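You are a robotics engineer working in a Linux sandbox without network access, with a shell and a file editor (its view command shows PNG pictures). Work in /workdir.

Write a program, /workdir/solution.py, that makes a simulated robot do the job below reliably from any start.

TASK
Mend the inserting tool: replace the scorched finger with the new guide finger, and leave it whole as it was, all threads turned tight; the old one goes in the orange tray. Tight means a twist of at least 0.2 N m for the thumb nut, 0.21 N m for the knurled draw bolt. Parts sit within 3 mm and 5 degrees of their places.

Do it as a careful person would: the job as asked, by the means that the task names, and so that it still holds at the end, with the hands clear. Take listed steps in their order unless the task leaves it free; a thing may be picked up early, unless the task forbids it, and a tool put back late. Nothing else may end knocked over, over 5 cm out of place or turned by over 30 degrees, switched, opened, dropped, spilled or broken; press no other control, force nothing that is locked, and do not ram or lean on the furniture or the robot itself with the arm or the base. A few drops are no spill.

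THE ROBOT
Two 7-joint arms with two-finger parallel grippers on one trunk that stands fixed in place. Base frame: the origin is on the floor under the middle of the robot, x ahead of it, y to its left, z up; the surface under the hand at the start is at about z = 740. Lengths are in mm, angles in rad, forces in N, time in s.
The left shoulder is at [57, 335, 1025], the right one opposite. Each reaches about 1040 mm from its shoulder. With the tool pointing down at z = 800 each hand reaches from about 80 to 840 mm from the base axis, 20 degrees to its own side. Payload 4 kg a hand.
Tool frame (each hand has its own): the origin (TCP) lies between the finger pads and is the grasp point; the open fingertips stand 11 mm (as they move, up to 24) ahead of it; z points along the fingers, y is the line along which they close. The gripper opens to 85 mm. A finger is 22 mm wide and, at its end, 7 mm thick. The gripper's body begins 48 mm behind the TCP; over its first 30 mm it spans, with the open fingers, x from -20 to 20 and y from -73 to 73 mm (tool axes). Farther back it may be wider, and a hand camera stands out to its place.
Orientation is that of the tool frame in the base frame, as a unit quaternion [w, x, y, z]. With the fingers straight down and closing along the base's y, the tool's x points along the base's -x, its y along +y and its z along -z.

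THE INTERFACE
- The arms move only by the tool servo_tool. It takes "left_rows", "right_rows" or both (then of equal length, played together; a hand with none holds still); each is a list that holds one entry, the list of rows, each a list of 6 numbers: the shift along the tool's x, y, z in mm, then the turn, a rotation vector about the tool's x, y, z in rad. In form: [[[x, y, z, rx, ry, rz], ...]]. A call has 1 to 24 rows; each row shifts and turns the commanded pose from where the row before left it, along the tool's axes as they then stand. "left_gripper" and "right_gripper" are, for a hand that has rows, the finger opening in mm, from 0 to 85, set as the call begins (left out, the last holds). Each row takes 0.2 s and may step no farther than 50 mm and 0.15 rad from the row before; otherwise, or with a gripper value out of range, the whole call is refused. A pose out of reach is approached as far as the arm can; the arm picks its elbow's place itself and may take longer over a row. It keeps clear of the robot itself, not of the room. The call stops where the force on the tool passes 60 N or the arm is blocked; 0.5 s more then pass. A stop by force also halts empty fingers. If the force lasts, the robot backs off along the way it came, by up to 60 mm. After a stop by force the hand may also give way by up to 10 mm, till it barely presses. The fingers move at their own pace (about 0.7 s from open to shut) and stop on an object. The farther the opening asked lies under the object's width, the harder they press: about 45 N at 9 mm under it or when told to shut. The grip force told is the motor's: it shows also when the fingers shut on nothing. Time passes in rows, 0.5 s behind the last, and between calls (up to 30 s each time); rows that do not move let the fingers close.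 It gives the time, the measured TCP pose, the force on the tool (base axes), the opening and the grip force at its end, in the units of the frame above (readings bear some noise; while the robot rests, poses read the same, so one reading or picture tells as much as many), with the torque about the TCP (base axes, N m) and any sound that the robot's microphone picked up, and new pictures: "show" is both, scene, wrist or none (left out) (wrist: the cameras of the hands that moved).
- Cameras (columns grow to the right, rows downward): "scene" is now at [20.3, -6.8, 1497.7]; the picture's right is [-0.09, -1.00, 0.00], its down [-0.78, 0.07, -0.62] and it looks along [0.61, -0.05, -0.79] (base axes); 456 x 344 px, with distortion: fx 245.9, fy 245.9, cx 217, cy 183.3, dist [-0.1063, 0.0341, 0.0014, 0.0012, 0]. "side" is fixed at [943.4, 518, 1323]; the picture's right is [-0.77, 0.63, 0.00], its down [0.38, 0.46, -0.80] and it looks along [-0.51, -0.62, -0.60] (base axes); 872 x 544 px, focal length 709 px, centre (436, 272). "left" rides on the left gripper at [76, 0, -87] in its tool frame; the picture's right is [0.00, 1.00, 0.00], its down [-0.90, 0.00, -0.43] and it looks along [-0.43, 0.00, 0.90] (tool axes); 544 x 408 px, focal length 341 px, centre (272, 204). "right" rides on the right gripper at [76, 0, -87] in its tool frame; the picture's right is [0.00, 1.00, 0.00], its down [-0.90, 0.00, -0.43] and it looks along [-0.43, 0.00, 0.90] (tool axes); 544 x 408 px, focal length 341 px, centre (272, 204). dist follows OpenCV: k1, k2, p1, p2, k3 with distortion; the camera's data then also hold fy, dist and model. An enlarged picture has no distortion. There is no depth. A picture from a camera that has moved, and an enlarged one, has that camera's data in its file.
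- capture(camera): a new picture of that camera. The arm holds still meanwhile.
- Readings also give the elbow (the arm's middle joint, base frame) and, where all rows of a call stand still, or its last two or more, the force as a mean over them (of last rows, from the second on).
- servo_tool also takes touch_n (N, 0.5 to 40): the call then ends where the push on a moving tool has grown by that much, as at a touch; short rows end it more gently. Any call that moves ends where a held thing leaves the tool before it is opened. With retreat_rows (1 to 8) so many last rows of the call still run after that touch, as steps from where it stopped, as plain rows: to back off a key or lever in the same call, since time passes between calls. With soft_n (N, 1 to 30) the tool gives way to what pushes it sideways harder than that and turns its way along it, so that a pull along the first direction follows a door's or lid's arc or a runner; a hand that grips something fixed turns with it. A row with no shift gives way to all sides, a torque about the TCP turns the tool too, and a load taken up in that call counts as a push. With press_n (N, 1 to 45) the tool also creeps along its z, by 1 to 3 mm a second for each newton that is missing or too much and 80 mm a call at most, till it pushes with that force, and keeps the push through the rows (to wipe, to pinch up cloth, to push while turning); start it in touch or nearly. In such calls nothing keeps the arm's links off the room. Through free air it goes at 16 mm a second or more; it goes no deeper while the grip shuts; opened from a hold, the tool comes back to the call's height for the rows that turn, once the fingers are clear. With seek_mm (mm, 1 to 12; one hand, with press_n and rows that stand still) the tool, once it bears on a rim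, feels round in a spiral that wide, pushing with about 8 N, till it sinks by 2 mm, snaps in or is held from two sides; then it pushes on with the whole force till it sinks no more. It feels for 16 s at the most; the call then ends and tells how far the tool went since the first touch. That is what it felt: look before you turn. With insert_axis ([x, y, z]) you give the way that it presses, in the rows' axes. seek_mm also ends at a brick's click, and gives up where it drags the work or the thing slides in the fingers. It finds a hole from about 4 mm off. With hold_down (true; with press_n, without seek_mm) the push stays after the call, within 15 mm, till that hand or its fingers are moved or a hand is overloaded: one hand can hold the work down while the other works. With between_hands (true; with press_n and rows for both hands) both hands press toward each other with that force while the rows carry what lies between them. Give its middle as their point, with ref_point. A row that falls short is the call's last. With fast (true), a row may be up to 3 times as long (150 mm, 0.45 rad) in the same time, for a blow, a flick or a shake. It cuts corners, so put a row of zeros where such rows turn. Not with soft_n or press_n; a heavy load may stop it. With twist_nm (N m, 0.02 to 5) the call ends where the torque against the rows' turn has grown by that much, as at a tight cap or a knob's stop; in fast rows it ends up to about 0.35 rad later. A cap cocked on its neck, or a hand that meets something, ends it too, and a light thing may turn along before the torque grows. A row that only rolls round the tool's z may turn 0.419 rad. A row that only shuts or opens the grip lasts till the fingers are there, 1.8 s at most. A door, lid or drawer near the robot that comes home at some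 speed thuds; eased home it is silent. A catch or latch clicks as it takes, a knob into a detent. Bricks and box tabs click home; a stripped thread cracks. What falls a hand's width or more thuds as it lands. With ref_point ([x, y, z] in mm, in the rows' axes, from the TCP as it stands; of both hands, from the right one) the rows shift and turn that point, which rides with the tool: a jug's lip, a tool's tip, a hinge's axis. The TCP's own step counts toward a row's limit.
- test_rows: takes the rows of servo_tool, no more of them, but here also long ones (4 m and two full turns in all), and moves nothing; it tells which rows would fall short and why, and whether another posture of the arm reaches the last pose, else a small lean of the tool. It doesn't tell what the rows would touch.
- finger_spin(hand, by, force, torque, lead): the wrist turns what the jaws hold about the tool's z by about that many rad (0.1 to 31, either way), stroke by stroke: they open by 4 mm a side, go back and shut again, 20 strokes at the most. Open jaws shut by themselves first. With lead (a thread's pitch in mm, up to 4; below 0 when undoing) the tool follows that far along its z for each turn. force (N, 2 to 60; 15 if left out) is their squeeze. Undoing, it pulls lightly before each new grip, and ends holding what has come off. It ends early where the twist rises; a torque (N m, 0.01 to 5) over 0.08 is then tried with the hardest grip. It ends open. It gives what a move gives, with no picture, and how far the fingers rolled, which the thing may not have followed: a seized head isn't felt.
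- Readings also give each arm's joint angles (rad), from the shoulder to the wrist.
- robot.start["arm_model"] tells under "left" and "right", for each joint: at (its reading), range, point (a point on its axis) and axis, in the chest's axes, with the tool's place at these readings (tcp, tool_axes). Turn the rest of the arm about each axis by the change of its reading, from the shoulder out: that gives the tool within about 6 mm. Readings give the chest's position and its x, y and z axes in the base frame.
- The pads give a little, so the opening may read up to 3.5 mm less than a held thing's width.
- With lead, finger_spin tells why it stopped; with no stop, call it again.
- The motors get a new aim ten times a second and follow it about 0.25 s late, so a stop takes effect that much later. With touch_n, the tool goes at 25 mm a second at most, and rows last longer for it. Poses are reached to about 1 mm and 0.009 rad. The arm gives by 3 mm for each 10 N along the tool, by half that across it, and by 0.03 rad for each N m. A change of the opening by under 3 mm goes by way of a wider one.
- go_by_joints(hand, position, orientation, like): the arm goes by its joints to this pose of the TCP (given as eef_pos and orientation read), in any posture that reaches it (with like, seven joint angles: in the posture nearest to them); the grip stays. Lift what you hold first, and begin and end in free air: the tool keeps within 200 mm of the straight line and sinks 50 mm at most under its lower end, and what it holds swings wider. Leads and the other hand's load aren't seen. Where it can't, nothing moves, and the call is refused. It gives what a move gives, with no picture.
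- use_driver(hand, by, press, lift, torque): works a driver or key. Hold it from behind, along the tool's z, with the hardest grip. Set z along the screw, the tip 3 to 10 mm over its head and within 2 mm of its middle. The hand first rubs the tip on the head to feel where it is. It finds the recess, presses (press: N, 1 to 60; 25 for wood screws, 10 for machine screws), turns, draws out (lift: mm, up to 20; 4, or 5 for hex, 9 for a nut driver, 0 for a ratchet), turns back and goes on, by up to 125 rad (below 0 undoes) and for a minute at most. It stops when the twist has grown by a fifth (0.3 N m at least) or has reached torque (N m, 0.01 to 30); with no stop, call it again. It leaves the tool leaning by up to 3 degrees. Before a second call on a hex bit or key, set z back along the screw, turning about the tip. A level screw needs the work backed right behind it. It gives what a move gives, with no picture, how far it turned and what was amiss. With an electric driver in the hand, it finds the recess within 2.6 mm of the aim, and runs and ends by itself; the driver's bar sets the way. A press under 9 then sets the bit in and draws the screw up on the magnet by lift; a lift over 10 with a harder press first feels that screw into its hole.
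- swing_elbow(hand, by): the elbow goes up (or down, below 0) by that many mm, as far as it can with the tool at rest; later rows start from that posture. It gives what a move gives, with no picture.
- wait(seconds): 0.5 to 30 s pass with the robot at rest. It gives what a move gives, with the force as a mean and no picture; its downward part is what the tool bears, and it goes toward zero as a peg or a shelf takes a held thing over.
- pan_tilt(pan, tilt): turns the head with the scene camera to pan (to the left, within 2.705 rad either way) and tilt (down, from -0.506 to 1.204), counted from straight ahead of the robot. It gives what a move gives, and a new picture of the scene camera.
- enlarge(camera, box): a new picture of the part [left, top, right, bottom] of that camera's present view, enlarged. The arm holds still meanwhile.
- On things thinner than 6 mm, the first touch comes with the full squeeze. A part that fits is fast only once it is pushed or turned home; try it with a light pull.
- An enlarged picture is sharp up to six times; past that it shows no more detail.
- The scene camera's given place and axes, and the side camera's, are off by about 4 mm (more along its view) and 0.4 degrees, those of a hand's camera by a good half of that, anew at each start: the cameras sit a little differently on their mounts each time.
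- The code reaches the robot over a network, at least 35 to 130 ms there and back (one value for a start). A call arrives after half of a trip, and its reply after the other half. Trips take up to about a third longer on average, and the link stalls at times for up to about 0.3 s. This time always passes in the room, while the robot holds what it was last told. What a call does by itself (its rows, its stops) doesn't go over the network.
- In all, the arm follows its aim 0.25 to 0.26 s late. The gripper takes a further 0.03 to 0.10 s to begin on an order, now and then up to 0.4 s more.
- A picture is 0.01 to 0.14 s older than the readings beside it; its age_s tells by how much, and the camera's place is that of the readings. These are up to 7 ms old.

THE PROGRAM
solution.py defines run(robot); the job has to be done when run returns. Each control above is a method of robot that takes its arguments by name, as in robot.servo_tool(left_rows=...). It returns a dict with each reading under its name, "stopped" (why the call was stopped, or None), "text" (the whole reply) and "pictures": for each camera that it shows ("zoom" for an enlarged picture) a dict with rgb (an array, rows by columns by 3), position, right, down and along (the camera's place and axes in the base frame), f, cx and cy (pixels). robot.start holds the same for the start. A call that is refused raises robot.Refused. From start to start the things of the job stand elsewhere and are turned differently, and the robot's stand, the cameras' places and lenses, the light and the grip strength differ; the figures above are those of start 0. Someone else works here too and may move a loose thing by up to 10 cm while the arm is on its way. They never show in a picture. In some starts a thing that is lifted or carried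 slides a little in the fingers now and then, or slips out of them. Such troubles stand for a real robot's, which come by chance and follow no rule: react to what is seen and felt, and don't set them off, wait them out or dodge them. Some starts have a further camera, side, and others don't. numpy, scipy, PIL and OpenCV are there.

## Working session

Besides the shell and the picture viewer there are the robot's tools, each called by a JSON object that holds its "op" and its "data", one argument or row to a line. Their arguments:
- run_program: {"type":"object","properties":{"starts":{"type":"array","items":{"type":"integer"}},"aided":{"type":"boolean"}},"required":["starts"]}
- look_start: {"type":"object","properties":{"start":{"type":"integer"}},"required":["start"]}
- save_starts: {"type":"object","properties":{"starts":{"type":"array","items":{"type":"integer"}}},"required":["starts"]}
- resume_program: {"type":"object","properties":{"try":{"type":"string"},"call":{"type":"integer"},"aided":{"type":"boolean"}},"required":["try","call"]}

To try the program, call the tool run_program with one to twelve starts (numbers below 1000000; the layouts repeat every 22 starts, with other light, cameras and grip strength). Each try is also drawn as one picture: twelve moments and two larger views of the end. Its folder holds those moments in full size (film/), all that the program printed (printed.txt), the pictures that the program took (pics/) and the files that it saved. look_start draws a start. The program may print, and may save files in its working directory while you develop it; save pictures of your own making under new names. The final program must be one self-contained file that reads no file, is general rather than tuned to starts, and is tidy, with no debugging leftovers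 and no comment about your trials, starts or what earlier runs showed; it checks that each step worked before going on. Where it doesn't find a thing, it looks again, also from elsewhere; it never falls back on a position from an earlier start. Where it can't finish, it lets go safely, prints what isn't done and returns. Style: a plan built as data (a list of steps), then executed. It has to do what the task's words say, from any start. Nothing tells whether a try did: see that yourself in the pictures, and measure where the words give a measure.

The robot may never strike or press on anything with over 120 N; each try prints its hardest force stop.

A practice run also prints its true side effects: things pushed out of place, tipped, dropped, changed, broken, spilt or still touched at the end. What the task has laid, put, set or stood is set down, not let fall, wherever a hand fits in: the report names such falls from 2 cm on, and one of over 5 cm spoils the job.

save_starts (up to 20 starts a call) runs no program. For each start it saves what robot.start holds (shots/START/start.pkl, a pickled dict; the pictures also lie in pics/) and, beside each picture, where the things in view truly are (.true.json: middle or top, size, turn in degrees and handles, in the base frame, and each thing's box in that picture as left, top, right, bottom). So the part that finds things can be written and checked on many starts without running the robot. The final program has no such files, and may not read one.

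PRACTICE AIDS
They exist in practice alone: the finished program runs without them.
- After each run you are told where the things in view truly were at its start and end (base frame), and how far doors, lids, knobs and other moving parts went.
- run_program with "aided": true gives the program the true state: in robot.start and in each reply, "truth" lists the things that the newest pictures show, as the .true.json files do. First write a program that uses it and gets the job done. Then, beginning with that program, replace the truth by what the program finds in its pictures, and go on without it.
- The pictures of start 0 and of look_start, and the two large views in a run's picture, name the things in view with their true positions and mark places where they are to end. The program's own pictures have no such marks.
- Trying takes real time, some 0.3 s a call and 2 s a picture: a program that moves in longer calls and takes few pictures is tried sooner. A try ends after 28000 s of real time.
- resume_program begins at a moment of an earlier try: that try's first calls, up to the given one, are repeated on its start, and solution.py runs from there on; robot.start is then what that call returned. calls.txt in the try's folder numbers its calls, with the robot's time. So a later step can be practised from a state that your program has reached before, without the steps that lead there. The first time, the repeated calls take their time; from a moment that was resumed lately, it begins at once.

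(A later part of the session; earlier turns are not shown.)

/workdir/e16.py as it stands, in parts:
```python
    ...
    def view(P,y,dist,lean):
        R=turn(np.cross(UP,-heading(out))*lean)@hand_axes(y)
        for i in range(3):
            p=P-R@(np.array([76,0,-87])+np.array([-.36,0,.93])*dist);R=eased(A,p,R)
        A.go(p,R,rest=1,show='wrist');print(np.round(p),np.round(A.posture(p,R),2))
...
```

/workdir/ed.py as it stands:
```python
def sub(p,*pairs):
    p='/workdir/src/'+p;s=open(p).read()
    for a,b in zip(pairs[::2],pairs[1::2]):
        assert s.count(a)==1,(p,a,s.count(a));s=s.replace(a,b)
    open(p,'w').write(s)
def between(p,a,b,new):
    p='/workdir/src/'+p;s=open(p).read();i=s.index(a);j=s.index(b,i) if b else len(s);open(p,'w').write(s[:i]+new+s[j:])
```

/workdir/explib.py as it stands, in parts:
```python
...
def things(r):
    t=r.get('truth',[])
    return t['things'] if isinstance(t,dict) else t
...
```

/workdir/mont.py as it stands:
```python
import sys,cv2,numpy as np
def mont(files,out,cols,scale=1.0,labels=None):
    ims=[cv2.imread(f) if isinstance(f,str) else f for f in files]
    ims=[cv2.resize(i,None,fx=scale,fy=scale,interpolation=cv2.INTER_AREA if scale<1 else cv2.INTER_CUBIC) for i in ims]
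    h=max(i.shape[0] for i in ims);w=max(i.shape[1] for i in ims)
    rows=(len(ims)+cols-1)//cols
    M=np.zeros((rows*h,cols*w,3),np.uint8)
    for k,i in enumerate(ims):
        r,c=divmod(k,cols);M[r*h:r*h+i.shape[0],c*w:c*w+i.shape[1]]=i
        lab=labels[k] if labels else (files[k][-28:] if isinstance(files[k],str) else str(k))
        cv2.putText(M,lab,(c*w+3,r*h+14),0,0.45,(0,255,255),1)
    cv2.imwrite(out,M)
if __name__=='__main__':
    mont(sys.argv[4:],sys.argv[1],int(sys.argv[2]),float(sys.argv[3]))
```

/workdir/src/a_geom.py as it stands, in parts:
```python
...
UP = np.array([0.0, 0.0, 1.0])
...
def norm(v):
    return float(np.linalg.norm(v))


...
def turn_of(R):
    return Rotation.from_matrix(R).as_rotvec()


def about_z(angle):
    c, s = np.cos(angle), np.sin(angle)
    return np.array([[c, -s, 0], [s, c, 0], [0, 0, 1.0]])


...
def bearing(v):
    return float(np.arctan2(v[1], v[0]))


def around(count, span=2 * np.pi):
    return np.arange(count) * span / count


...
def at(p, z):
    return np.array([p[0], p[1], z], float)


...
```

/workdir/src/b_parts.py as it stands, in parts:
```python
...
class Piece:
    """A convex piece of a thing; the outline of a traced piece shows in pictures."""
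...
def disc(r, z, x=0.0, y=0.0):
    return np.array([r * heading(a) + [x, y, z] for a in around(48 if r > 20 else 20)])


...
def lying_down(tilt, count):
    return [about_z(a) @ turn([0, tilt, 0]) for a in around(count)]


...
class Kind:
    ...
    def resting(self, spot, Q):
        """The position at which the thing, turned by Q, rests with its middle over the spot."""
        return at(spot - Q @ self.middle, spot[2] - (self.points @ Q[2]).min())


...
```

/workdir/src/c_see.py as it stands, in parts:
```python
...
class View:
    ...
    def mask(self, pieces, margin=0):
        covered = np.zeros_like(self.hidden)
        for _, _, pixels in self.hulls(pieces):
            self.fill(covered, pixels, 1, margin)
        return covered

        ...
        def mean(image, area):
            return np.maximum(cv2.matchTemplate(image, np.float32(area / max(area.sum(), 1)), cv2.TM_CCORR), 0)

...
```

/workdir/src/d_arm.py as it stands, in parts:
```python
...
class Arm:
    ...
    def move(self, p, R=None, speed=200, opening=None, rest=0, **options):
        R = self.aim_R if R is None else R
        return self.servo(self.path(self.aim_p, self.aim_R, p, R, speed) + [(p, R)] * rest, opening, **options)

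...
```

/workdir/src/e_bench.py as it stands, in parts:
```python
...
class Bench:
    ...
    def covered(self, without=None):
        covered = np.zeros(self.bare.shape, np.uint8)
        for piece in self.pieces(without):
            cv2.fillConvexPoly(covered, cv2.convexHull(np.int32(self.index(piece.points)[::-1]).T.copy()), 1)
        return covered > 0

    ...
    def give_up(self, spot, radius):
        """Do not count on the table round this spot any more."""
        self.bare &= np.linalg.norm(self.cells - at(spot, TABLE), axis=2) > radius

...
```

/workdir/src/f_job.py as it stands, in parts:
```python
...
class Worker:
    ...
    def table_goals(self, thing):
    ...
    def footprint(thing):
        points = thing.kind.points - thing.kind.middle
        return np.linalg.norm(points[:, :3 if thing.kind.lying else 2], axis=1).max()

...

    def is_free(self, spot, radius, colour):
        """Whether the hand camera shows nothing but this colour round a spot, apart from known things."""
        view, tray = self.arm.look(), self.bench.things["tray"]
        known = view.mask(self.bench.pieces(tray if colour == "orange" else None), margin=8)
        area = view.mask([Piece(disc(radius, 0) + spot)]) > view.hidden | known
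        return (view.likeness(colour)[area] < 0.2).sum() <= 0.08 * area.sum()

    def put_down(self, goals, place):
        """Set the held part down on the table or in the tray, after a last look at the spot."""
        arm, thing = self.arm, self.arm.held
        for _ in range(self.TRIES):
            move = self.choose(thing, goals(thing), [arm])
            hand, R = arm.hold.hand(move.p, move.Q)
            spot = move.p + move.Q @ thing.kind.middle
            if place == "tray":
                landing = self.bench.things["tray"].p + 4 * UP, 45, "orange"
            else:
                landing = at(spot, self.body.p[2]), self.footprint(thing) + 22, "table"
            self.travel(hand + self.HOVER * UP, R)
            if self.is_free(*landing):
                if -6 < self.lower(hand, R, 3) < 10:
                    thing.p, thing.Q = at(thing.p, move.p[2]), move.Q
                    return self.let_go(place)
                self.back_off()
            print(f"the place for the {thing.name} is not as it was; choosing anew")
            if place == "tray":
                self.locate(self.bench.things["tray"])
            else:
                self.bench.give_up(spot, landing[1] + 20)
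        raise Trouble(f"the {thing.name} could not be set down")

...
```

```bash
cd /workdir && sed -n 330,611p src/f_job.py; cat src/g_plan.py src/dev.py mk.py
```

```text
        if thing.kind is NUT:
            R = arm.rolled(hand, R, -self.STROKE / 2)
        above = hand + UP * thing.kind.rise
        self.travel(above, R)
        arm.settle(above, R)
        centre, lowest = hand, np.inf
        for shift in FEELING_ROUND:
            if shift.any():
                arm.move(arm.aim_p + 3 * UP, R, speed=20)
                arm.move(at(centre + shift, arm.aim_p[2]), R, speed=20, touch_n=8)
            height = self.lower(centre + shift, R, 7 if shift.any() else 4)
            if height < lowest - 3:
                centre, lowest = at(arm.aim_p, hand[2]), height
            if height < -6:
                break
            if height < thing.kind.leeway and (thing.kind is not NUT or self.starts_thread()):
                if height > 1 and not thing.kind.thread:
                    self.press_home()
                thing.p, thing.Q = p, Q
                self.let_go("tool")
                return True
        arm.move(at(arm.aim_p, above[2]), R, speed=25, touch_n=12)
        return False

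    def press_home(self):
        """Push the held part down while it circles a little."""
        p, R = self.arm.aim_p, self.arm.aim_R
        self.arm.servo([(p + 0.9 * heading(a), R) for a in around(12, 4 * np.pi)] + [(p, R)] * 2, press_n=10)
        self.arm.resync()

    def recover(self, thing):
        """Find a part again that the hand has lost."""
        if thing.place == "lost":
            self.arm.fingers(self.arm.hold.opening)
            self.back_off()
            if thing.seat is not None and norm(flat(thing.p - thing.seat[0])) < 5:
                thing.p, thing.Q, thing.place = thing.seat[0] + UP * thing.kind.thread, thing.seat[1], "tool"
            else:
                thing.p = thing.kind.resting(at(thing.middle, self.body.p[2]), thing.Q)
                self.locate(thing)

    def pick(self, thing, goals):
        """Take a thing with the hand and the grip that suit one of the goals; returns the move."""
        self.use(self.choose(thing, goals(thing), self.arms).arm)
        if thing.place == "holder":
            holder = self.bench.things["holder"]
            self.locate(holder)
            thing.p, thing.Q = holder.p + 4 * UP, holder.Q
        elif thing.place == "table":
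            self.locate(thing)
        move = self.choose(thing, goals(thing), [self.arm])
        self.take(thing, move.grip)
        return move

    def persist(self, thing, attempt):
        """Repeat an attempt to move a thing until it reports success, finding the thing again after a slip."""
        for _ in range(self.TRIES):
            try:
                if attempt():
                    return
            except Slipped as slip:
                print(f"{slip}; trying again")
                self.recover(thing)
        raise Trouble(f"the {thing.name} could not be moved")

    # ------------------------------------------------------------ threads

    def thread_pose(self, thing, roll):
        """The hand's pose for turning a nut or the bolt; it keeps one height all along the thread."""
        arm, grip = self.arm, thing.kind.grips[0]
        pinch = thing.seat[0] + UP * (thing.kind.points[:, 2].max() - 4)
        ahead = pad_reach(grip.width) - (3 if thing.kind is NUT else 8)
        R = arm.eased(pinch + UP * ahead, hand_axes(bearing(pinch - arm.shoulder)), 11)
        p = pinch - R[:, 2] * ahead
        return p, arm.rolled(p, R, roll)

    def regrip(self, thing, sense, squeeze=0.0):
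        """Take hold of a nut or the bolt with the wrist wound back for a stroke; sense 1 screws on, -1 off."""
        arm, grip = self.arm, thing.kind.grips[0]
        p, R = self.thread_pose(thing, -sense * self.STROKE / 2)
        if norm(arm.p - p) > 8:
            self.travel(p + UP * self.HOVER, arm.eased(p + UP * self.HOVER, R, 8), grip.opening)
            if arm.move(p, R, speed=25, touch_n=5) and arm.aim_p[2] > p[2] + 3:
                raise Trouble(f"the hand met something over the {thing.name}")
        else:
            arm.fingers(grip.opening)
            arm.servo(arm.rolling(arm.roll_to(R, -sense), arm.aim_p) + [(p, R)] * 2)
        arm.settle(p, R, 0.9)
        arm.fingers(squeeze)
        if abs(arm.opening - grip.width) > 4.5:
            raise Trouble(f"the {thing.name} is not between the fingers")

    def follows_pull(self):
        """Whether the gripped part rises with a light pull."""
        arm = self.arm
        p, before = arm.aim_p, arm.p[2]
        arm.move(p + 5 * UP, speed=12, touch_n=6)
        return arm.p[2] > before + 2.5 and arm.force[2] > -4

    def starts_thread(self):
        """Give the held nut its first turn, so that it is fast before it is let go."""
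        arm = self.arm
        turned = arm.roll_by(self.STROKE, sink=1.2, twist_nm=0.12)
        if not arm.stopped and not self.follows_pull():
            return True
        arm.roll_by(-turned)
        return False

    def end_turning(self, thing):
        self.arm.fingers(thing.kind.grips[0].opening)
        self.back_off()

    def tighten(self, thing):
        """Turn on in small steps, with the hardest grip. Returns False if the thread still runs freely."""
        arm, twists = self.arm, []
        for _ in range(3):
            self.regrip(thing, 1)
            for _ in range(22):
                arm.roll_by(0.07)
                twists.append(arm.twist)
                if sorted(twists)[-2:][0] >= self.ENOUGH:
                    return True
                if len(twists) >= 12 and max(twists) < 0.11:
                    return False
        if np.mean(sorted(twists)[-6:]) < 0.26:
            raise Trouble(f"the {thing.name} takes no more than {max(twists):.2f} N m")
        return True

    def run_down(self, thing):
        """Screw a part on until it is tight. Returns False if its thread does not take."""
        arm, needed = self.arm, self.turns[thing.name]
        turned = self.STROKE if thing.kind is NUT else 0.0
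        while turned < needed + 25:
            self.regrip(thing, 1, thing.kind.grips[0].width - 4.5)
            before, turned = turned, turned + arm.roll_by(self.STROKE, sink=0.9, twist_nm=0.12)
            if (arm.stopped or turned > needed + self.STROKE) and self.tighten(thing):
                if turned < needed - 2.5 * self.STROKE:
                    raise Trouble(f"the {thing.name} is tight before it is down")
                return True
            if before < 2 * self.STROKE - 1 <= turned and self.follows_pull():
                self.lower(arm.aim_p - 5 * UP, arm.aim_R, 3)
                return False
        raise Trouble(f"the {thing.name} turns without getting tight")

    # ------------------------------------------------------------ the steps of the plan

    def find_tool(self):
        for arm in self.arms:
            self.park(arm)
        tool = tool_with(ASSEMBLY)
        for pan in (None, 0.0, 0.8, -0.8, 1.5, -1.5):
            reply = self.robot.capture(camera="scene") if pan is None else self.robot.pan_tilt(pan=pan, tilt=0.9)
            view = View(reply["pictures"]["scene"])
            score, p, Q = view.search(tool, tool.attitudes[::2], TABLE, view.hidden)
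            if score < 0.3:
                continue
            self.bench = Bench(p)
            self.place_tool(p, Q)
            self.arm = min(self.arms, key=lambda arm: norm(flat(p - arm.shoulder)))
            view = self.look_at(p, 380, wide=True)
            score, p, Q = view.search(tool, tool.attitudes, TABLE, view.hidden * 0)
            support, p, Q = fit_pose([view], tool, p, Q, (5, 5, 2))
            if score * support > 0.25:
                self.place_tool(p, Q)
                self.bench.note(view)
                return self.calibrate([view])
            self.park(self.arm)
        raise Trouble("the tool is nowhere to be seen")

    def survey(self):
        """Map the table on both sides of the tool and find the tray and the spare finger's holder."""
        bench, body = self.bench, self.body
        wanted = {"tray": TRAY, "holder": HOLDER}
        for i, angle in enumerate(np.radians((0, 180, 45, -45, 135, -135, 90, -90))):
            view = self.look_at(body.p + (230 if i < 2 else 320) * body.Q @ heading(angle), 400, wide=True)
            for name, kind in wanted.items():
                found = name not in bench.things and self.spot_in(view, kind)
                if found:
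                    bench.add(Thing(name, kind, *found))
            bench.note(view)
            if i and wanted.keys() <= bench.things.keys():
                holder = bench.things["holder"]
                if holder.Q[:, 0] @ (holder.p - body.p) < 0:
                    holder.Q = holder.Q @ about_z(np.pi)
                return bench.add(Thing("new finger", FINGER, holder.p + 4 * UP, holder.Q, place="holder"))
        raise Trouble("the " + " and the ".join(wanted.keys() - bench.things.keys()) + " cannot be seen")

    def unscrew(self, name):
        thing, turned = self.bench.things[name], 0.0
        self.use(min(self.arms, key=lambda arm: norm(flat(thing.p - arm.shoulder)) + 60 * (arm is not self.arm)))
        arm = self.arm
        while turned < 75:
            self.regrip(thing, -1)
            turned -= arm.roll_by(-self.STROKE, sink=-0.3)
            before = arm.p
            if turned > 2 * self.STROKE and self.follows_pull():
                self.turns[name] = turned
                thing.p = thing.seat[0] + UP * thing.kind.thread
                if thing.kind is NUT:
                    thing.p = thing.p + arm.p - before
                    return self.hold_on(thing, NUT.grips[0])
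                self.lower(before, arm.aim_R, 3)
                return self.end_turning(thing)
        raise Trouble(f"the {name} does not come off its thread")

    def set_aside(self, name):
        thing = self.bench.things[name]

        def attempt():
            if thing.place == "tool":
                self.take(thing, self.choose(thing, self.table_goals(thing), [self.arm]).grip)
            if thing.place == "hand":
                self.put_down(self.table_goals, "table")
            return True

        self.persist(thing, attempt)

    def find_scorched(self):
        """Tell the scorched finger from the sound ones by its colour."""
        fingers = [self.bench.things[name] for name in SLOTS]
        rust, area = np.zeros(len(fingers)), np.ones(len(fingers))
        for i, roll in enumerate((0, 1.8, -1.8, 0.9, -0.9)):
            view = self.look_at(self.body.p + 60 * UP, 200, roll=roll)
            labels = np.zeros_like(view.hidden)
            for k in sorted(range(len(fingers)), key=lambda k: -norm(fingers[k].middle - view.origin)):
                blade = Piece(block(4, 6, 35, 70)).moved(fingers[k].p, fingers[k].Q)
                labels[view.mask([blade]) > view.hidden] = k + 1
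            rust += [view.likeness("rust")[labels == k + 1].sum() for k in range(len(fingers))]
            area += [(labels == k + 1).sum() for k in range(len(fingers))]
            second, first = np.sort(rust / area)[-2:]
            if i and first > 0.25 and first > 2 * second:
                old = fingers[int(np.argmax(rust / area))]
                self.bench.things["scorched finger"] = self.bench.things.pop(old.name)
                self.bench.things["new finger"].seat = old.seat
                old.name, old.kind = "scorched finger", SCORCHED
                return
        raise Trouble("no finger looks scorched")

    def discard(self, name):
        thing, tray = self.bench.things[name], self.bench.things["tray"]

        def attempt():
            self.use(self.choose(thing, self.tray_goals(thing), self.arms).arm)
            self.locate(tray)
            self.pick(thing, self.tray_goals)
            self.put_down(self.tray_goals, "tray")
            return True

        self.persist(thing, attempt)

    def fit(self, name):
        thing = self.bench.things[name]

        def attempt():
            move = self.pick(thing, self.seat_goals)
            if self.insert(move.p, move.Q):
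                return True
            print(f"the {name} does not go in; gripping it anew")
            if thing.kind is FINGER:
                raise Trouble("the new finger does not go in")
            self.put_down(self.table_goals, "table")
            return False

        self.persist(thing, attempt)

    def screw_on(self, name):
        thing = self.bench.things[name]
        for _ in range(3):
            if self.run_down(thing):
                thing.p = thing.seat[0]
                return self.end_turning(thing)
            print(f"the thread of the {name} does not take; setting it on anew")
            self.end_turning(thing)
            self.set_aside(name)
            self.fit(name)
        raise Trouble(f"the thread of the {name} does not take")

    def withdraw(self):
        if self.arm:
            self.park(self.arm)


# ---------------------------------------------------------------- the plan

PLAN = [
    ("find_tool",), ("survey",),
    ("unscrew", "draw bolt"), ("set_aside", "draw bolt"),
    ("set_aside", "guide cap"),
    ("set_aside", "stripper"),
    ("unscrew", "first nut"), ("set_aside", "first nut"),
    ("unscrew", "second nut"), ("set_aside", "second nut"),
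    ("set_aside", "clamp ring"),
    ("find_scorched",), ("discard", "scorched finger"),
    ("fit", "new finger"),
    ("fit", "clamp ring"),
    ("fit", "second nut"), ("screw_on", "second nut"),
    ("fit", "first nut"), ("screw_on", "first nut"),
    ("fit", "stripper"),
    ("fit", "guide cap"),
    ("fit", "draw bolt"), ("screw_on", "draw bolt"),
    ("withdraw",),
]


def run(robot):
    worker = Worker(robot)
    for index, (skill, *names) in enumerate(PLAN):
        try:
            getattr(worker, skill)(*names)
        except (Trouble, robot.Refused) as trouble:
            print(f"Stopped: {trouble}.")
            print("Not done: " + "; ".join(" ".join(step).replace("_", " ") for step in PLAN[index:]) + ".")
            return
    print("The tool is mended.")


import time, pickle, json, traceback, sys, builtins
np.set_printoptions(precision=1,suppress=True,linewidth=200)
MODEL=pickle.loads(MODELBYTES)
STATE=STATEBYTES
STOP=STOPSTEP
LOG=open('log.txt','w',buffering=1)
def log(*a): builtins.print(*a,file=LOG)
def print(*a): builtins.print(*a,flush=True);log('!!',*a)
class Logged:
    def __init__(s,robot):
        s._r=robot;s.start=dict(robot.start);s.Refused=robot.Refused;s.n=0;s.truth=s.start.get('truth');s.t=0;s.aided='truth' in s.start
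        s.start.setdefault('arm_model',MODEL)
    def __getattr__(s,name):
        f=getattr(s._r,name)
        def g(**k):
            try:r=f(**k)
            except s.Refused as e:
                log('  REFUSED',name,e,k);raise
            s.n+=1;s.t=r.get('time_s',s.t)
            if r.get('truth'): s.truth=r['truth']
            if name in('enlarge','capture','test_rows','pan_tilt'):
                log(f'  #{s.n} {name}',k.get('camera'),k.get('box'));return r
            h=k.get('hand') or ('left' if 'left_rows' in k else 'right')
            w,x,y,z=r[h+'_orientation'];R=Rotation.from_quat([x,y,z,w]).as_matrix()
            extra=[l[:110] for l in r['text'].split('\n') if l and not l.startswith(('left_','right_','chest','head','time_s','left joints','right joints'))]
            o={a:(len(b[0]) if a.endswith('rows') else (round(b,2) if isinstance(b,float) else b)) for a,b in k.items() if a!='hand'}
            o=' '.join(f"{a.replace('left_','').replace('right_','')[:5]}={b}" for a,b in o.items())
            log(f"  #{s.n} [{r['time_s']}] {h[0]} {o}:",np.array(r[h+'_eef_pos']),'lean',np.degrees(R[:2,2]),'y%.0f'%np.degrees(np.arctan2(R[1,0],R[0,0])),'F',np.array(r.get(h+'_mean force',r[h+'_force'])),'T',r[h+'_wrist_torque'][2],'op',r[h+'_opening'],round(r[h+'_grasp_force']),'j7 %.1f'%r[h+'_joint angles'][6],'el',np.round(r[h+'_elbow']).astype(int),*extra)
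            return r
        return g
def true_of(lg,thing):
    if thing is None:return ''
    key={'first nut':'nut','second nut':'nut','new finger':'guide finger','tray':'tray','holder':'zzz'}.get(thing.name,thing.name)
    c=[t for t in lg.truth or [] if 'centre' in t and key in t['name']]
    if not c:return ''
    t=min(c,key=lambda t:norm(np.array(t['centre'])-thing.middle))
    return f"TRUE-belief {np.array(t['centre'])-thing.middle} at {t['centre']} yaw {t['yaw']} (belief {np.degrees(bearing(thing.Q[:,0])):.0f}) tilt {t['tilt']}"
def dump(w):
    return dict(arms=[(a.mount,a.table,a.shift) for a in w.arms],arm=w.arms.index(w.arm) if w.arm else None,turns=w.turns,
      bench=w.bench and (w.bench.cells[60,60],np.packbits(w.bench.bare),[(t.name,[k for k,v in globals().items() if v is t.kind][0],t.p,t.Q,t.seat,t.place) for t in w.bench.things.values()]))
def restore(w,d):
    for a,(m,t,s) in zip(w.arms,d['arms']):a.mount,a.table,a.shift=m,t,s;a.p=a.p+s;a.resync()
    w.arm=None if d['arm'] is None else w.arms[d['arm']];w.turns=d['turns']
    c,bare,things=d['bench'];w.bench=Bench(c);w.bench.bare=np.unpackbits(bare)[:121*121].reshape(121,121)>0
    for n,k,p,Q,seat,place in things:w.bench.add(Thing(n,globals()[k],p,Q,seat,place))
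    w.body=w.bench.things["tool's body"];w.bench.raise_unknown()
def instrument(w,lg):
    def wrap(name,before=None,after=None):
        f=getattr(w,name)
        def g(*a,**k):
            if before:before(*a,**k)
            t=time.time();r=f(*a,**k)
            if after:after(r,time.time()-t,*a,**k)
            return r
        setattr(w,name,g)
    def refresh(*a):
        if lg.aided:
            try:lg.capture(camera='side')
            except lg.Refused:pass
    def chose(m,dt,thing,goals,arms):
        hp,R=m.grip.hand(m.p,m.Q);sp,S=m.grip.hand(thing.p,thing.Q)
        log(f'> choose {thing.name} cost {m.cost:.1f} {m.arm.side} gripyaw {np.degrees(m.grip.yaw):.0f} tilt {np.degrees(np.arccos(-m.grip.axes[2,2])):.0f} off {m.grip.offset} to {m.p} yaw {np.degrees(bearing(m.Q[:,0])):.0f} tilt {np.degrees(np.arccos(min(1,m.Q[2,2]))):.0f} posture',np.array(m.arm.posture(sp,S)),np.array(m.arm.posture(hp,R)),f'{dt:.1f}s')
    wrap('choose',after=chose)
    wrap('take',before=lambda th,g:(refresh(),log('> take',th.name,th.place,true_of(lg,th))),after=lambda r,dt,th,g:log('> taken',th.name,true_of(lg,th)))
    wrap('lower',before=lambda *a:log('> lower',true_of(lg,w.arm.held)),after=lambda r,dt,*a:log(f'> height {r:.1f}'))
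    def lg_go(r,dt,place):log('> released',last[0].name,true_of(lg,last[0]))
    last=[None]
    wrap('let_go',before=lambda place:last.__setitem__(0,w.arm.held),after=lg_go)
    wrap('locate',after=lambda r,dt,th:log('> located',th.name,th.p,true_of(lg,th)))
    wrap('calibrate',after=lambda r,dt,v:log('> calibrated',w.arm.side,w.body.p,np.degrees(bearing(w.body.Q[:,0])).round(2),w.arm.mount[:3],np.degrees(w.arm.mount[3:]),w.arm.shift))
    wrap('recover',before=lambda th:(refresh(),log('> recover',th.name,th.place,true_of(lg,th))))
    global fit_pose
    fp=fit_pose
    def fit_pose(views,kind,p,Q,*a,**k):
        r=fp(views,kind,p,Q,*a,**k);log('> fit',[k for k,v in globals().items() if v is kind][:1],f'score {views[0].match(kind,r[1],r[2],2,views[0].hidden*0)[0]:.2f} support {r[0]:.2f}',r[1],'moved',r[1]-p);return r
def run(robot):
    lg=Logged(robot);w=Worker(lg);first=0
    if STATE:
        first,lg.n,d=pickle.loads(STATE);restore(w,d)
    instrument(w,lg);states={};times=[]
    for index,(skill,*names) in list(enumerate(PLAN))[first:STOP]:
        log(f'=== {index} {skill} {names} call {lg.n} t={lg.t}');t0=lg.t
        states[index]=(index,lg.n,dump(w));pickle.dump(states,open('states.pkl','wb'))
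        try:getattr(w,skill)(*names)
        except Exception as e:
            log(traceback.format_exc());print(f'FAILED step {index} {skill} {names} call {lg.n}: {type(e).__name__} {e}');break
    else:
        states[index+1]=(index+1,lg.n,dump(w));pickle.dump(states,open('states.pkl','wb'));print('done',lg.t,lg.n,{k:round(v) for k,v in w.turns.items()})
"""mk.py [final] [resume=RUN:STEP] [stop=STEP] [extra.py]"""
import sys,pickle,glob
o=dict(a.split('=') for a in sys.argv[1:] if '=' in a)
s=''.join(open(f).read() for f in sorted(glob.glob('/workdir/src/[a-z]_*.py')))
if 'final' not in sys.argv:
    d=open('/workdir/src/dev.py').read();st=None
    if 'resume' in o:
        r,k=o['resume'].split(':');x=pickle.load(open(f'/workdir/runs/{r}/states.pkl','rb'))[int(k)];st=pickle.dumps(x);print('resume try',f'runs/{r}','call',x[1])
    s+=d.replace('MODELBYTES',repr(pickle.dumps(pickle.load(open('/workdir/shots/0/start.pkl','rb'))['arm_model']))).replace('STATEBYTES',repr(st)).replace('STOPSTEP',o.get('stop','None'))
    s+=''.join(open(a).read() for a in sys.argv[1:] if a.endswith('.py'))
open('/workdir/solution.py','w').write(s);compile(s,'solution.py','exec')
```

```bash
cd /workdir && cat mock.py; cat sl.sh ed.py bm.py h1.py; ls runs shots | head -100
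```

```text
"""crude kinematic mock: python3 mock.py LAYOUT [event=NAME:NTH:how] ; runs solution.py (dev build) in mockout/"""
import sys,os,pickle,json,glob,numpy as np,cv2,importlib.util
L=int(sys.argv[1]);opt=dict(a.split('=') for a in sys.argv[2:]);out=f'/workdir/mockout/{L}'+opt.get('tag','');os.makedirs(out,exist_ok=True);os.chdir(out)
for f in glob.glob('*.png'):os.remove(f)
sp=importlib.util.spec_from_file_location('sol','/workdir/solution.py');S=importlib.util.module_from_spec(sp);sys.modules['sol']=S;sp.loader.exec_module(S)
from sol import *
from builtins import print
st=pickle.load(open(f'/workdir/shots/{L}/start.pkl','rb'));st.pop('truth',None)
TT=[t for f in glob.glob(f'/workdir/shots/{L}/pics/*.true.json') for t in json.load(open(f))['things'] if 'centre' in t]
def T(n):return next((t for t in TT if n in t['name']),None)
r=T('clamp ring') or T('guide cap');C=at(r['centre'],740);Q0=about_z(np.radians(r['yaw']));t=T('tray')
COL=dict(red=(.7,.1,.12),amber=(.72,.5,.15),brass=(.75,.58,.2),bronze=(.6,.35,.12),orange=(.75,.33,.12),cream=(.7,.66,.5),rust=(.35,.16,.1),black=(.2,.2,.2),steel=(.75,.72,.72))
class O:
    pieces=Thing.pieces
    def __init__(s,name,kind,p,Q,seat=None):s.name,s.kind,s.p,s.Q,s.seat,s.left=name,kind,np.array(p,float),Q,seat,0 if kind.thread else None;s.lifts=0
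obj=[O('body',BODY,C,Q0),O('holder',HOLDER,C+Q0@[210,60,0],Q0),O('tray',TRAY,at(t['centre'],740),about_z(np.radians(t['yaw'])))];tray=obj[2]
for n,(k,p,a) in ASSEMBLY.items():obj.append(O(n,SCORCHED if n=='finger 4' else k,C+Q0@p,Q0@about_z(a),(C+Q0@p,Q0@about_z(a))))
obj.append(O('new finger',FINGER,obj[1].p+4*UP,Q0,obj[7].seat))
def support(o,p,Q):
    """z of origin at which o rests"""
    low=(o.kind.points@Q[2]).min();mid=p+Q@o.kind.middle
    if Q[2,2]>0.98:
        if o.seat is not None:
            d=norm(flat(p-o.seat[0]))
            if d<1.5:return o.seat[0][2]+o.kind.thread
            if d<12:return o.seat[0][2]+max(o.kind.thread+2,15*(not o.kind.thread)+70*(o.kind is BOLT))
        if o.kind in(FINGER,SCORCHED) and norm(flat(p-obj[1].p))<2:return 744
    q=tray.Q.T@(mid-tray.p)
    return 740-low+(4 if abs(q[0])<63 and abs(q[1])<53 else 13.6 if norm(flat(mid-C))<85 else 0)
def settle(o):
    if o.left is not None and o.left<o.kind.thread*6.28:return
    if o.kind in(FINGER,SCORCHED) and o.Q[2,2]<0.9:o.Q=turn(swing(o.Q[:,2],unit(flat(o.Q[:,2]))))@o.Q
    o.p=at(o.p,support(o,o.p,o.Q))
    if o.seat is not None and norm(flat(o.p-o.seat[0]))<1.5:o.p=at(o.seat[0],o.p[2])
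class A:pass
class Robot:
    class Refused(Exception):pass
    def __init__(s):
        s.start=st;s.t=0;s.a={};s.n=0;s.rng=np.random.default_rng(1);s.scene=st['pictures']['scene']
        for h in('left','right'):
            a=A();m=Arm(s,h);a.m,a.p,a.R,a.op,a.o,a.T,a.roll=m,m.p,m.R,85.,None,0,m.roll;s.a[h]=a
    def reply(s,stopped=None):
        r=dict(time_s=round(s.t,1),stopped=stopped,text=stopped or '')
        for h,a in s.a.items():
            x,y,z,w=Rotation.from_matrix(a.R).as_quat()
            r.update({f'{h}_eef_pos':a.p.tolist(),f'{h}_orientation':[w,x,y,z],f'{h}_force':[0.,0.,0.],f'{h}_wrist_torque':[0,0,a.T],f'{h}_opening':a.op,f'{h}_grasp_force':0,f'{h}_joint angles':[0]*6+[a.roll*a.m.roll_sign],f'{h}_elbow':[0,0,0]})
        return r
    def grip(s,a,op):
        if a.o and op>a.op:o=a.o;a.o=None;a.T=0;settle(o)
        if op<a.op and not a.o:
            c=[]
            for o in obj[3:]:
                q=(np.concatenate([np.r_[x.filling,(x.points+x.points.mean(0)*[0,0,1])/[1,1,2]] for x in o.kind.shape if x.solid])@o.Q.T+o.p-a.p)@a.R
                q=q[(abs(q[:,0])<11)&(q[:,2]<pad_reach(30))&(q[:,2]>-14)&(abs(q[:,1])<a.op/2+.5)]
                if len(q) and np.ptp(q[:,1])>max(op,2):c.append((np.ptp(q[:,1]),(q[:,1].max()+q[:,1].min())/2,o))
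            if c:
                w,m,o=max(c,key=lambda c:c[0]);a.op=round(w,1);a.o=o;a.rel=(a.R.T@(o.p-a.p)-[0,m,0],a.R.T@o.Q);a.from_=o.p.copy();return
        if not a.o:a.op=op
    def event(s,a):
        o=a.o
        for e in opt.get('event','').split(','):
            if e and o:
                n,k,d,tilt=e.split(':')
                if n in o.name and getattr(o,'carries',0)+1==int(k) and norm(o.p-a.from_)>float(d) and not getattr(o,'done'+k,0):
                    setattr(o,'done'+k,1);a.o=None;a.op=0;mid=o.p+o.Q@o.kind.middle
                    if norm(flat(o.p-a.from_))>2:
                        o.Q=about_z(0.7)@turn([0,np.radians(float(tilt)),0])@about_z(np.pi/2);o.p=mid-o.Q@o.kind.middle
                    settle(o);print('MOCK slip',o.name,o.p);return True
    def servo_tool(s,touch_n=None,twist_nm=None,press_n=None,**k):
        h='left' if 'left_rows' in k else 'right';a=s.a[h];rows=k[h+'_rows'][0];assert 1<=len(rows)<=24;s.t+=.6
        if h+'_gripper' in k:
            o=a.o;s.grip(a,k[h+'_gripper'])
            if o and not a.o and norm(o.p-a.from_)>20:o.carries=getattr(o,'carries',0)+1
        for row in rows:
            d,w=np.array(row[:3]),np.array(row[3:]);s.t+=.2
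            if norm(d)>50 or norm(w)>(.419 if norm(w[:2])<1e-3 else .15):raise s.Refused(f'row {row}')
            n=int(max(norm(d)/.5 if touch_n else 1,abs(w[2])/.05 if twist_nm else 1,1));p0,R0=a.p,a.R
            for i in range(1,n+1):
                p,R=p0+R0@d*i/n,R0@turn(w*i/n);spare,bend,roll=a.m.posture(p,R);roll+=2*np.pi*round((a.roll-roll)/2/np.pi)
                if spare<0 or abs(roll)>3.6 or bend>2.1:print('MOCK limit',h,p,spare,bend,roll);return s.reply('out of reach')
                o=a.o
                if o:
                    op,oQ=p+R@a.rel[0],R@a.rel[1]
                    if o.left is not None and norm(flat(op-o.seat[0]))<3 and op[2]<o.seat[0][2]+o.kind.thread+.6:
                        o.left=min(o.left-w[2]/n,o.kind.thread*6.28+.3);a.T=min(.45,max(0,-o.left*.6))
                    if o.left is not None and o.left<o.kind.thread*6.28:
                        o.p=o.seat[0]+UP*max(o.left,0)/6.28;a.rel=(R.T@(o.p-p),a.rel[1])
                        if touch_n and p[2]>a.p[2]:return s.reply('touch')
                        if twist_nm and a.T>twist_nm:a.p,a.R,a.roll=p,R,roll;return s.reply('twist')
                    else:
                        if touch_n and p[2]<a.p[2]-1e-6 and op[2]<support(o,op,oQ)-.3:return s.reply('touch')
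                        o.p,o.Q=op,oQ
                a.p,a.R,a.roll=p,R,roll
                if s.event(a):return s.reply('a held thing left the tool')
            if not touch_n:
                pts=np.concatenate([x.filling@o.Q.T+o.p for o in obj if o is not a.o and norm(o.p-a.p)<330 for x in o.kind.shape if x.solid]+[np.zeros((1,3))])
                g=clearance(hand_boxes(a.op),a.p,a.R,pts)
                if g<-1.5:print(f'MOCK hand cuts by {g:.1f} at',a.p.round(),f't={s.t:.0f}')
        return s.reply()
    def pan_tilt(s,**k):return s.capture('scene')
    def capture(s,camera):
        if camera=='side':raise s.Refused('no')
        if camera=='scene':pic={k:v for k,v in s.scene.items() if k!='dist'}
        else:
            a=s.a[camera];pic=dict(rgb=np.zeros((408,544,3)),position=a.p+a.R@[76,0,-87],right=a.R[:,1],down=a.R@[-.902,0,-.431],along=a.R@[-.431,0,.902],f=341,cx=272,cy=204)
        v=View(pic,BENCH_GREY);K=2;im=np.zeros((v.size[1]*K,v.size[0]*K,3),np.float32);ys,xs=np.mgrid[:im.shape[0],:im.shape[1]]
        ray=np.dstack([((xs+.5)/K-.5-v.centre[0])/v.f[0],((ys+.5)/K-.5-v.centre[1])/v.f[1],np.ones(xs.shape)])@v.axes.T;g=(v.origin+ray*((740-v.origin[2])/np.minimum(ray[...,2:],-1e-3))-C)@Q0
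        im[:]=(.2,.35,.2);im[(g[...,1]>-190)&(g[...,1]<450)&(g[...,0]<400)]=BENCH_GREY;im[(g[...,1]>150)&(g[...,1]<350)&(abs(g[...,0])<170)]=(.8,.75,.7);im[(g[...,0]<-430)&(g[...,1]>-190)]=(.3,.3,.1)
        for i,(pc,_,px) in enumerate(v.hulls([x for o in obj for x in o.pieces() if x.solid or x.traced])):
            c=np.array(COL.get(pc.colour,(.5,.45,.4) if pc.solid else (.3,.3,.3)))*(1-.13*(i%3))
            if not pc.solid and not pc.colour and np.ptp(pc.points[:,0])>40:c=BENCH_GREY
            v.fill(im,(px+.5)*K-.5,tuple(map(float,c)))
        pic['rgb']=np.uint8(np.clip(cv2.resize(im,tuple(v.size),interpolation=cv2.INTER_AREA),0,1)*255);s.n+=1
        if 'pics' in opt:cv2.imwrite(f'{s.n:03d}.png',pic['rgb'][...,::-1])
        return dict(s.reply(),pictures={camera:pic})
S.run(Robot())
bad=[(o.name,(o.p-o.seat[0]).round(),o.left) for o in obj[3:] if o.kind is not SCORCHED and(norm(o.p-o.seat[0])>1 or(o.left or -1)>-.35)]
print('layout',L,'OK' if not bad and norm(obj[7].p-tray.p)<65 else bad)
#!/bin/bash
# sl.sh run from to
awk -v a="^=== $2 " -v b="^=== $3 " '$0~a{f=1} $0~b{f=0} f' runs/$1/log.txt | sed -e 's/ el \[[^]]*\]//' -e 's/stopped in row/STOP/' -e 's/([a-z]* hand): the force on the tool changed.*//' -e 's/([a-z]* hand): the torque grew.*/tq/' | cut -c1-${4:-175}
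def sub(p,*pairs):
    p='/workdir/src/'+p;s=open(p).read()
    for a,b in zip(pairs[::2],pairs[1::2]):
        assert s.count(a)==1,(p,a,s.count(a));s=s.replace(a,b)
    open(p,'w').write(s)
def between(p,a,b,new):
    p='/workdir/src/'+p;s=open(p).read();i=s.index(a);j=s.index(b,i) if b else len(s);open(p,'w').write(s[:i]+new+s[j:])
import sys,pickle
from mont import mont
for _f in('a_geom','b_parts','c_see','d_arm','e_bench'):exec(open(f'/workdir/src/{_f}.py').read())
ims=[];labs=[]
for r in sys.argv[1:]:
    r,_,k=r.partition(':');S=pickle.load(open((r if '/' in r else f'runs/{r}')+'/states.pkl','rb'));d=S[int(k) if k else max(S)][2];c,bare,things=d['bench'];b=Bench(c);b.bare=np.unpackbits(bare)[:121*121].reshape(121,121)>0
    for n,k,p,Q,seat,place in things:b.add(Thing(n,globals()[k],p,Q,seat,place))
    im=np.zeros((121,121,3),np.uint8);im[b.bare]=(160,160,160);im[b.covered()]=(0,140,255)
    sh=np.array([60,330*(1 if d['arm']==0 else -1),0]);D=np.linalg.norm((b.cells-sh)[...,:2],axis=2);im[abs(D-720)<5]=(0,0,255);im[abs(D-380)<5]=(0,255,0)
    ims.append(cv2.resize(im[::-1,::-1],None,fx=3,fy=3,interpolation=0));labs.append(r[-14:])
mont(ims,'v/a.png',4,1,labs)
from g5 import *
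import pickle
def state(run,step):
    return pickle.load(open(f'runs/{run}/states.pkl','rb'))[step][2]
def views(run,nums,step,side=0):
    d=state(run,step);m,t,s=d['arms'][side];o=[]
    for n in nums:
        v=hide_hand(View(load(f'runs/{run}/pics/{n:03d}_{("left","right")[side]}.png'),t));v.remount(m,s);o.append(v)
    return o,{n:(p,Q) for n,k,p,Q,seat,pl in d['bench'][2]}
if __name__=='__main__':
    ims=[];cases=[]
    for run,nums in (('029_start0',(392,399,405)),('029_start13',(380,387))):
        V,T=views(run,nums,14)
        for v in V:
            p,Q=T['clamp ring'];q,p2,Q2=fit_pose([v],RING,p,Q);sc,p3,Q3=v.match_near(RING,p,Q,v.hidden*0);print(q,p2-p,sc,p3-p)
            c=v.pixel(p);ims.append(draw(v,[(RING.shape,p2,Q2)],3,620));cases.append([v,p2,Q2,(5,5,.1)])
            px=v.pixel(disc(26,12)@Q.T+p);col=v.sample(v.rgb*(BENCH_GREY/v.table),px[None])[0];print(np.median(col,0),np.log(np.median(col,0)/BENCH_GREY))
    l=V[0].likeness('black');ims.append(cv2.getRectSubPix(cv2.resize(np.uint8(255*l),None,fx=3,fy=3),(620,620),tuple(map(float,3*V[0].pixel(p))))[...,None].repeat(3,2))
    mont(ims,'v/a.png',3,0.8)
runs:
003_start0
004_start0
005_start0
006_start0
007_start0
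008_start0
009_start0
010_start0
010_start1
010_start15
010_start6
010_start7
010_start8
011_start0
012_start0
013_start0
014_start0
015_start0
016_start0
017_start0
018_start0
019_start0
020_start0
021_start0
022_start0
023_start0
024_start0
025_start0
026_start0
026_start13
026_start15
026_start2
026_start20
026_start21
026_start4
026_start7
028_start0
028_start13
028_start21
028_start4
029_start0
029_start13
029_start21
029_start4
030_start23
030_start24
030_start26
030_start27
030_start29
030_start41
030_start42
030_start43

shots:
0
1
10
1000
11
12
13
14
15
16
17
18
19
2
20
21
22
23
26
29
3
35
4
42
43
5
5003
6
7
77777
8
9
```

```bash
cd /workdir && python3 bm.py 030_start23 030_start24 030_start26 030_start27 030_start29 030_start41 030_start42 030_start43 029_start0 029_start13 029_start21 029_start4; ls start0/pics; ls runs/029_start0 runs/029_start0/film
```

```text
000_left.json
000_left.png
000_right.json
000_right.png
000_scene.json
000_scene.png
000_side.json
000_side.png
runs/029_start0:
calls.txt
film
film.png
log.txt
pics
printed.txt
solution.py
states.pkl

runs/029_start0/film:
00_0s.png
01_37s.png
02_78s.png
03_130s.png
04_189s.png
05_273s.png
06_423s.png
07_589s.png
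08_769s.png
09_901s.png
10_1054s.png
11_1179s.png
```

View /workdir/v/a.png

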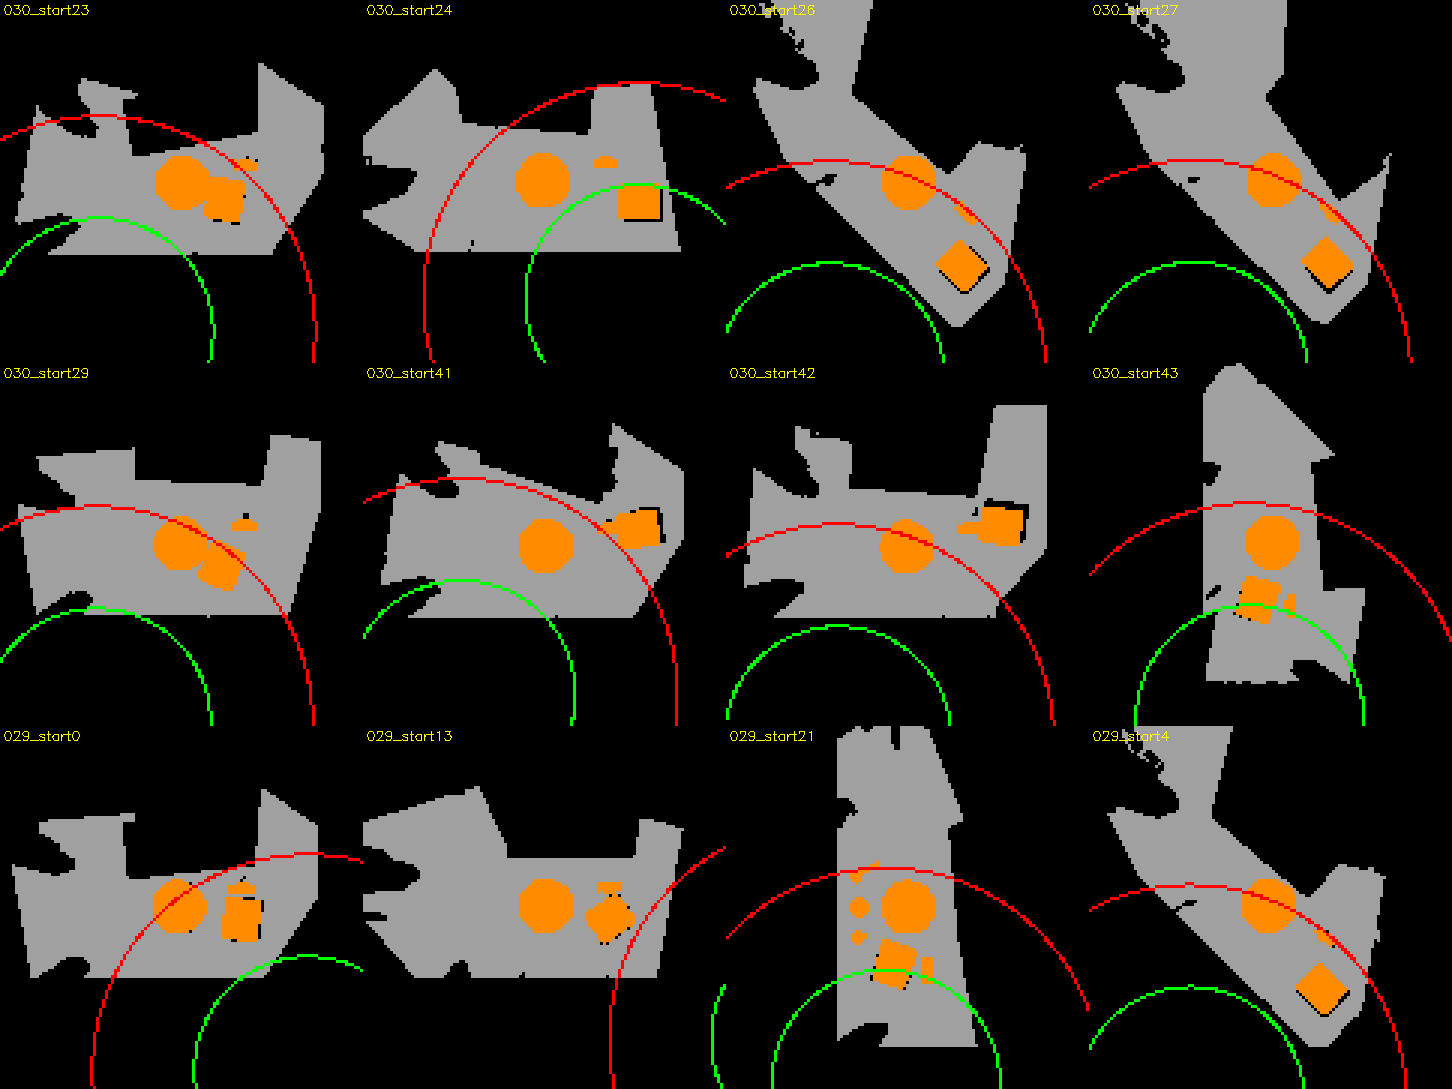

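View /workdir/start0/pics/000_side.png

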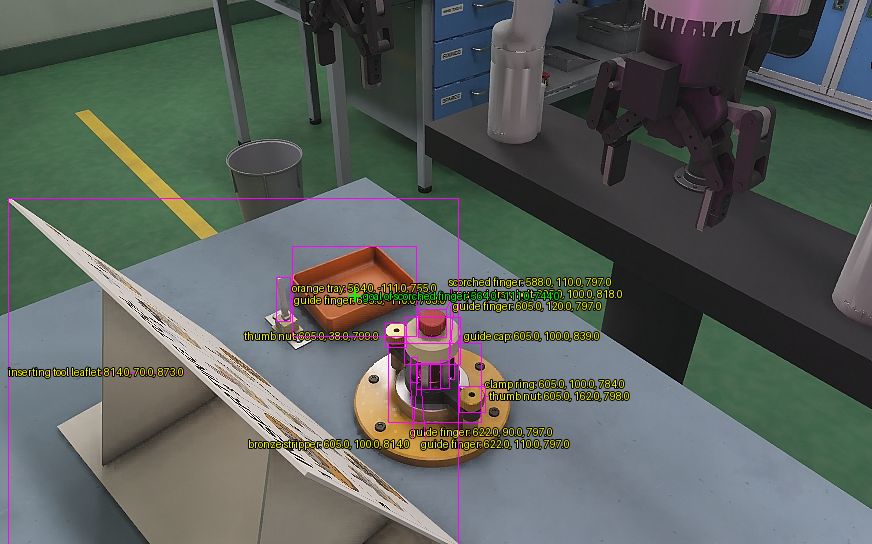

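```bash
cd /workdir && python3 - <<'E'
from ed import *
between('e_bench.py','    def spots(self, thing, radius):',None,'''    def spots(self, thing, Q):
        """Spots where the thing, turned by Q, has bare table all round; the less, the more a spot costs."""
        outline = np.round((thing.kind.points - thing.kind.middle) @ Q[1::-1].T / self.CELL).astype(np.int32)
        under = cv2.fillConvexPoly(np.zeros((21, 21), np.uint8), cv2.convexHull(outline + 10), 1)
        room = self.CELL * cv2.erode(ndimage.distance_transform_edt(self.bare & ~self.covered(thing)), under)
        room[1::2] = room[:, 1::2] = 0
        return 1.5 * np.exp((28 - room[room > 27]) / 18), self.cells[room > 27]


''')
between('f_job.py','    def table_goals(self, thing):','    def seat_goals','''    def table_goals(self, thing):
        """Places on the table that are near, roomy and well within the arm's reach."""
        kind, arm, goals = thing.kind, self.arm, []
        if kind.lying:
            attitudes = lying_down(kind.lying, 12) + lying_down(-kind.lying, 12)
        else:
            attitudes = [about_z(bearing(thing.Q[:, 0]) + a) for a in around(12 if kind.fold else 8)]
        for Q in attitudes:
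            costs, spots = self.bench.spots(thing, Q)
            costs += np.linalg.norm((spots - thing.p)[:, :2], axis=1) / 120 + 0.1 * norm(turn_of(Q @ thing.Q.T))
            reach = np.linalg.norm((spots - arm.shoulder)[:, :2], axis=1)
            for k in np.argsort(costs + np.exp((reach - 720) / 12) + np.exp((330 - reach) / 30))[:16]:
                goals.append((costs[k], kind.resting(at(spots[k], self.body.p[2]), Q), Q))
        return goals

''')
E
grep -n "footprint" src/*.py; sed -i 's/g\[...,1\]>-190/g[...,1]>-225/g' mock.py
```

```text
src/f_job.py:310:                landing = at(spot, self.body.p[2]), self.footprint(thing) + 22, "table"
```

```bash
cd /workdir && python3 - <<'E'
from ed import *
sub('f_job.py','''    def is_free(self, spot, radius, colour):
        """Whether the hand camera shows nothing but this colour round a spot, apart from known things."""''','''    def is_free(self, patch, colour):
        """Whether the hand camera shows nothing but this colour on a patch, apart from known things."""''',
'view.mask([Piece(disc(radius, 0) + spot)]) > view.hidden | known','view.mask([Piece(patch)]) > view.hidden | known',
'''            spot = move.p + move.Q @ thing.kind.middle
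            if place == "tray":
                landing = self.bench.things["tray"].p + 4 * UP, 45, "orange"
            else:
                landing = at(spot, self.body.p[2]), self.footprint(thing) + 22, "table"
''','''            under = (move.p + thing.kind.points @ move.Q.T) * [1, 1, 0] + self.body.p[2] * UP
            if place == "tray":
                landing = self.bench.things["tray"].p + disc(45, 4), "orange"
            else:
                landing = np.concatenate([under + shift for shift in disc(20, 0)]), "table"
''','self.bench.give_up(spot, landing[1] + 20)','self.bench.give_up(under.mean(0), 60)')
E
python3 mk.py; for L in 0 4 21 20; do python3 mock.py $L 2>&1 | tail -8; done
```

```text
done 784.0 440 {'draw bolt': 32, 'first nut': 41, 'second nut': 41}
layout 0 OK
done 781.2 439 {'draw bolt': 32, 'first nut': 41, 'second nut': 41}
layout 4 OK
/workdir/solution.py:1477: RuntimeWarning: invalid value encountered in arccos
  log(f'> choose {thing.name} cost {m.cost:.1f} {m.arm.side} gripyaw {np.degrees(m.grip.yaw):.0f} tilt {np.degrees(np.arccos(-m.grip.axes[2,2])):.0f} off {m.grip.offset} to {m.p} yaw {np.degrees(bearing(m.Q[:,0])):.0f} tilt {np.degrees(np.arccos(min(1,m.Q[2,2]))):.0f} posture',np.array(m.arm.posture(sp,S)),np.array(m.arm.posture(hp,R)),f'{dt:.1f}s')
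done 770.8 437 {'draw bolt': 32, 'first nut': 41, 'second nut': 41}
layout 21 OK
done 810.6 448 {'draw bolt': 32, 'first nut': 41, 'second nut': 41}
layout 20 OK
```

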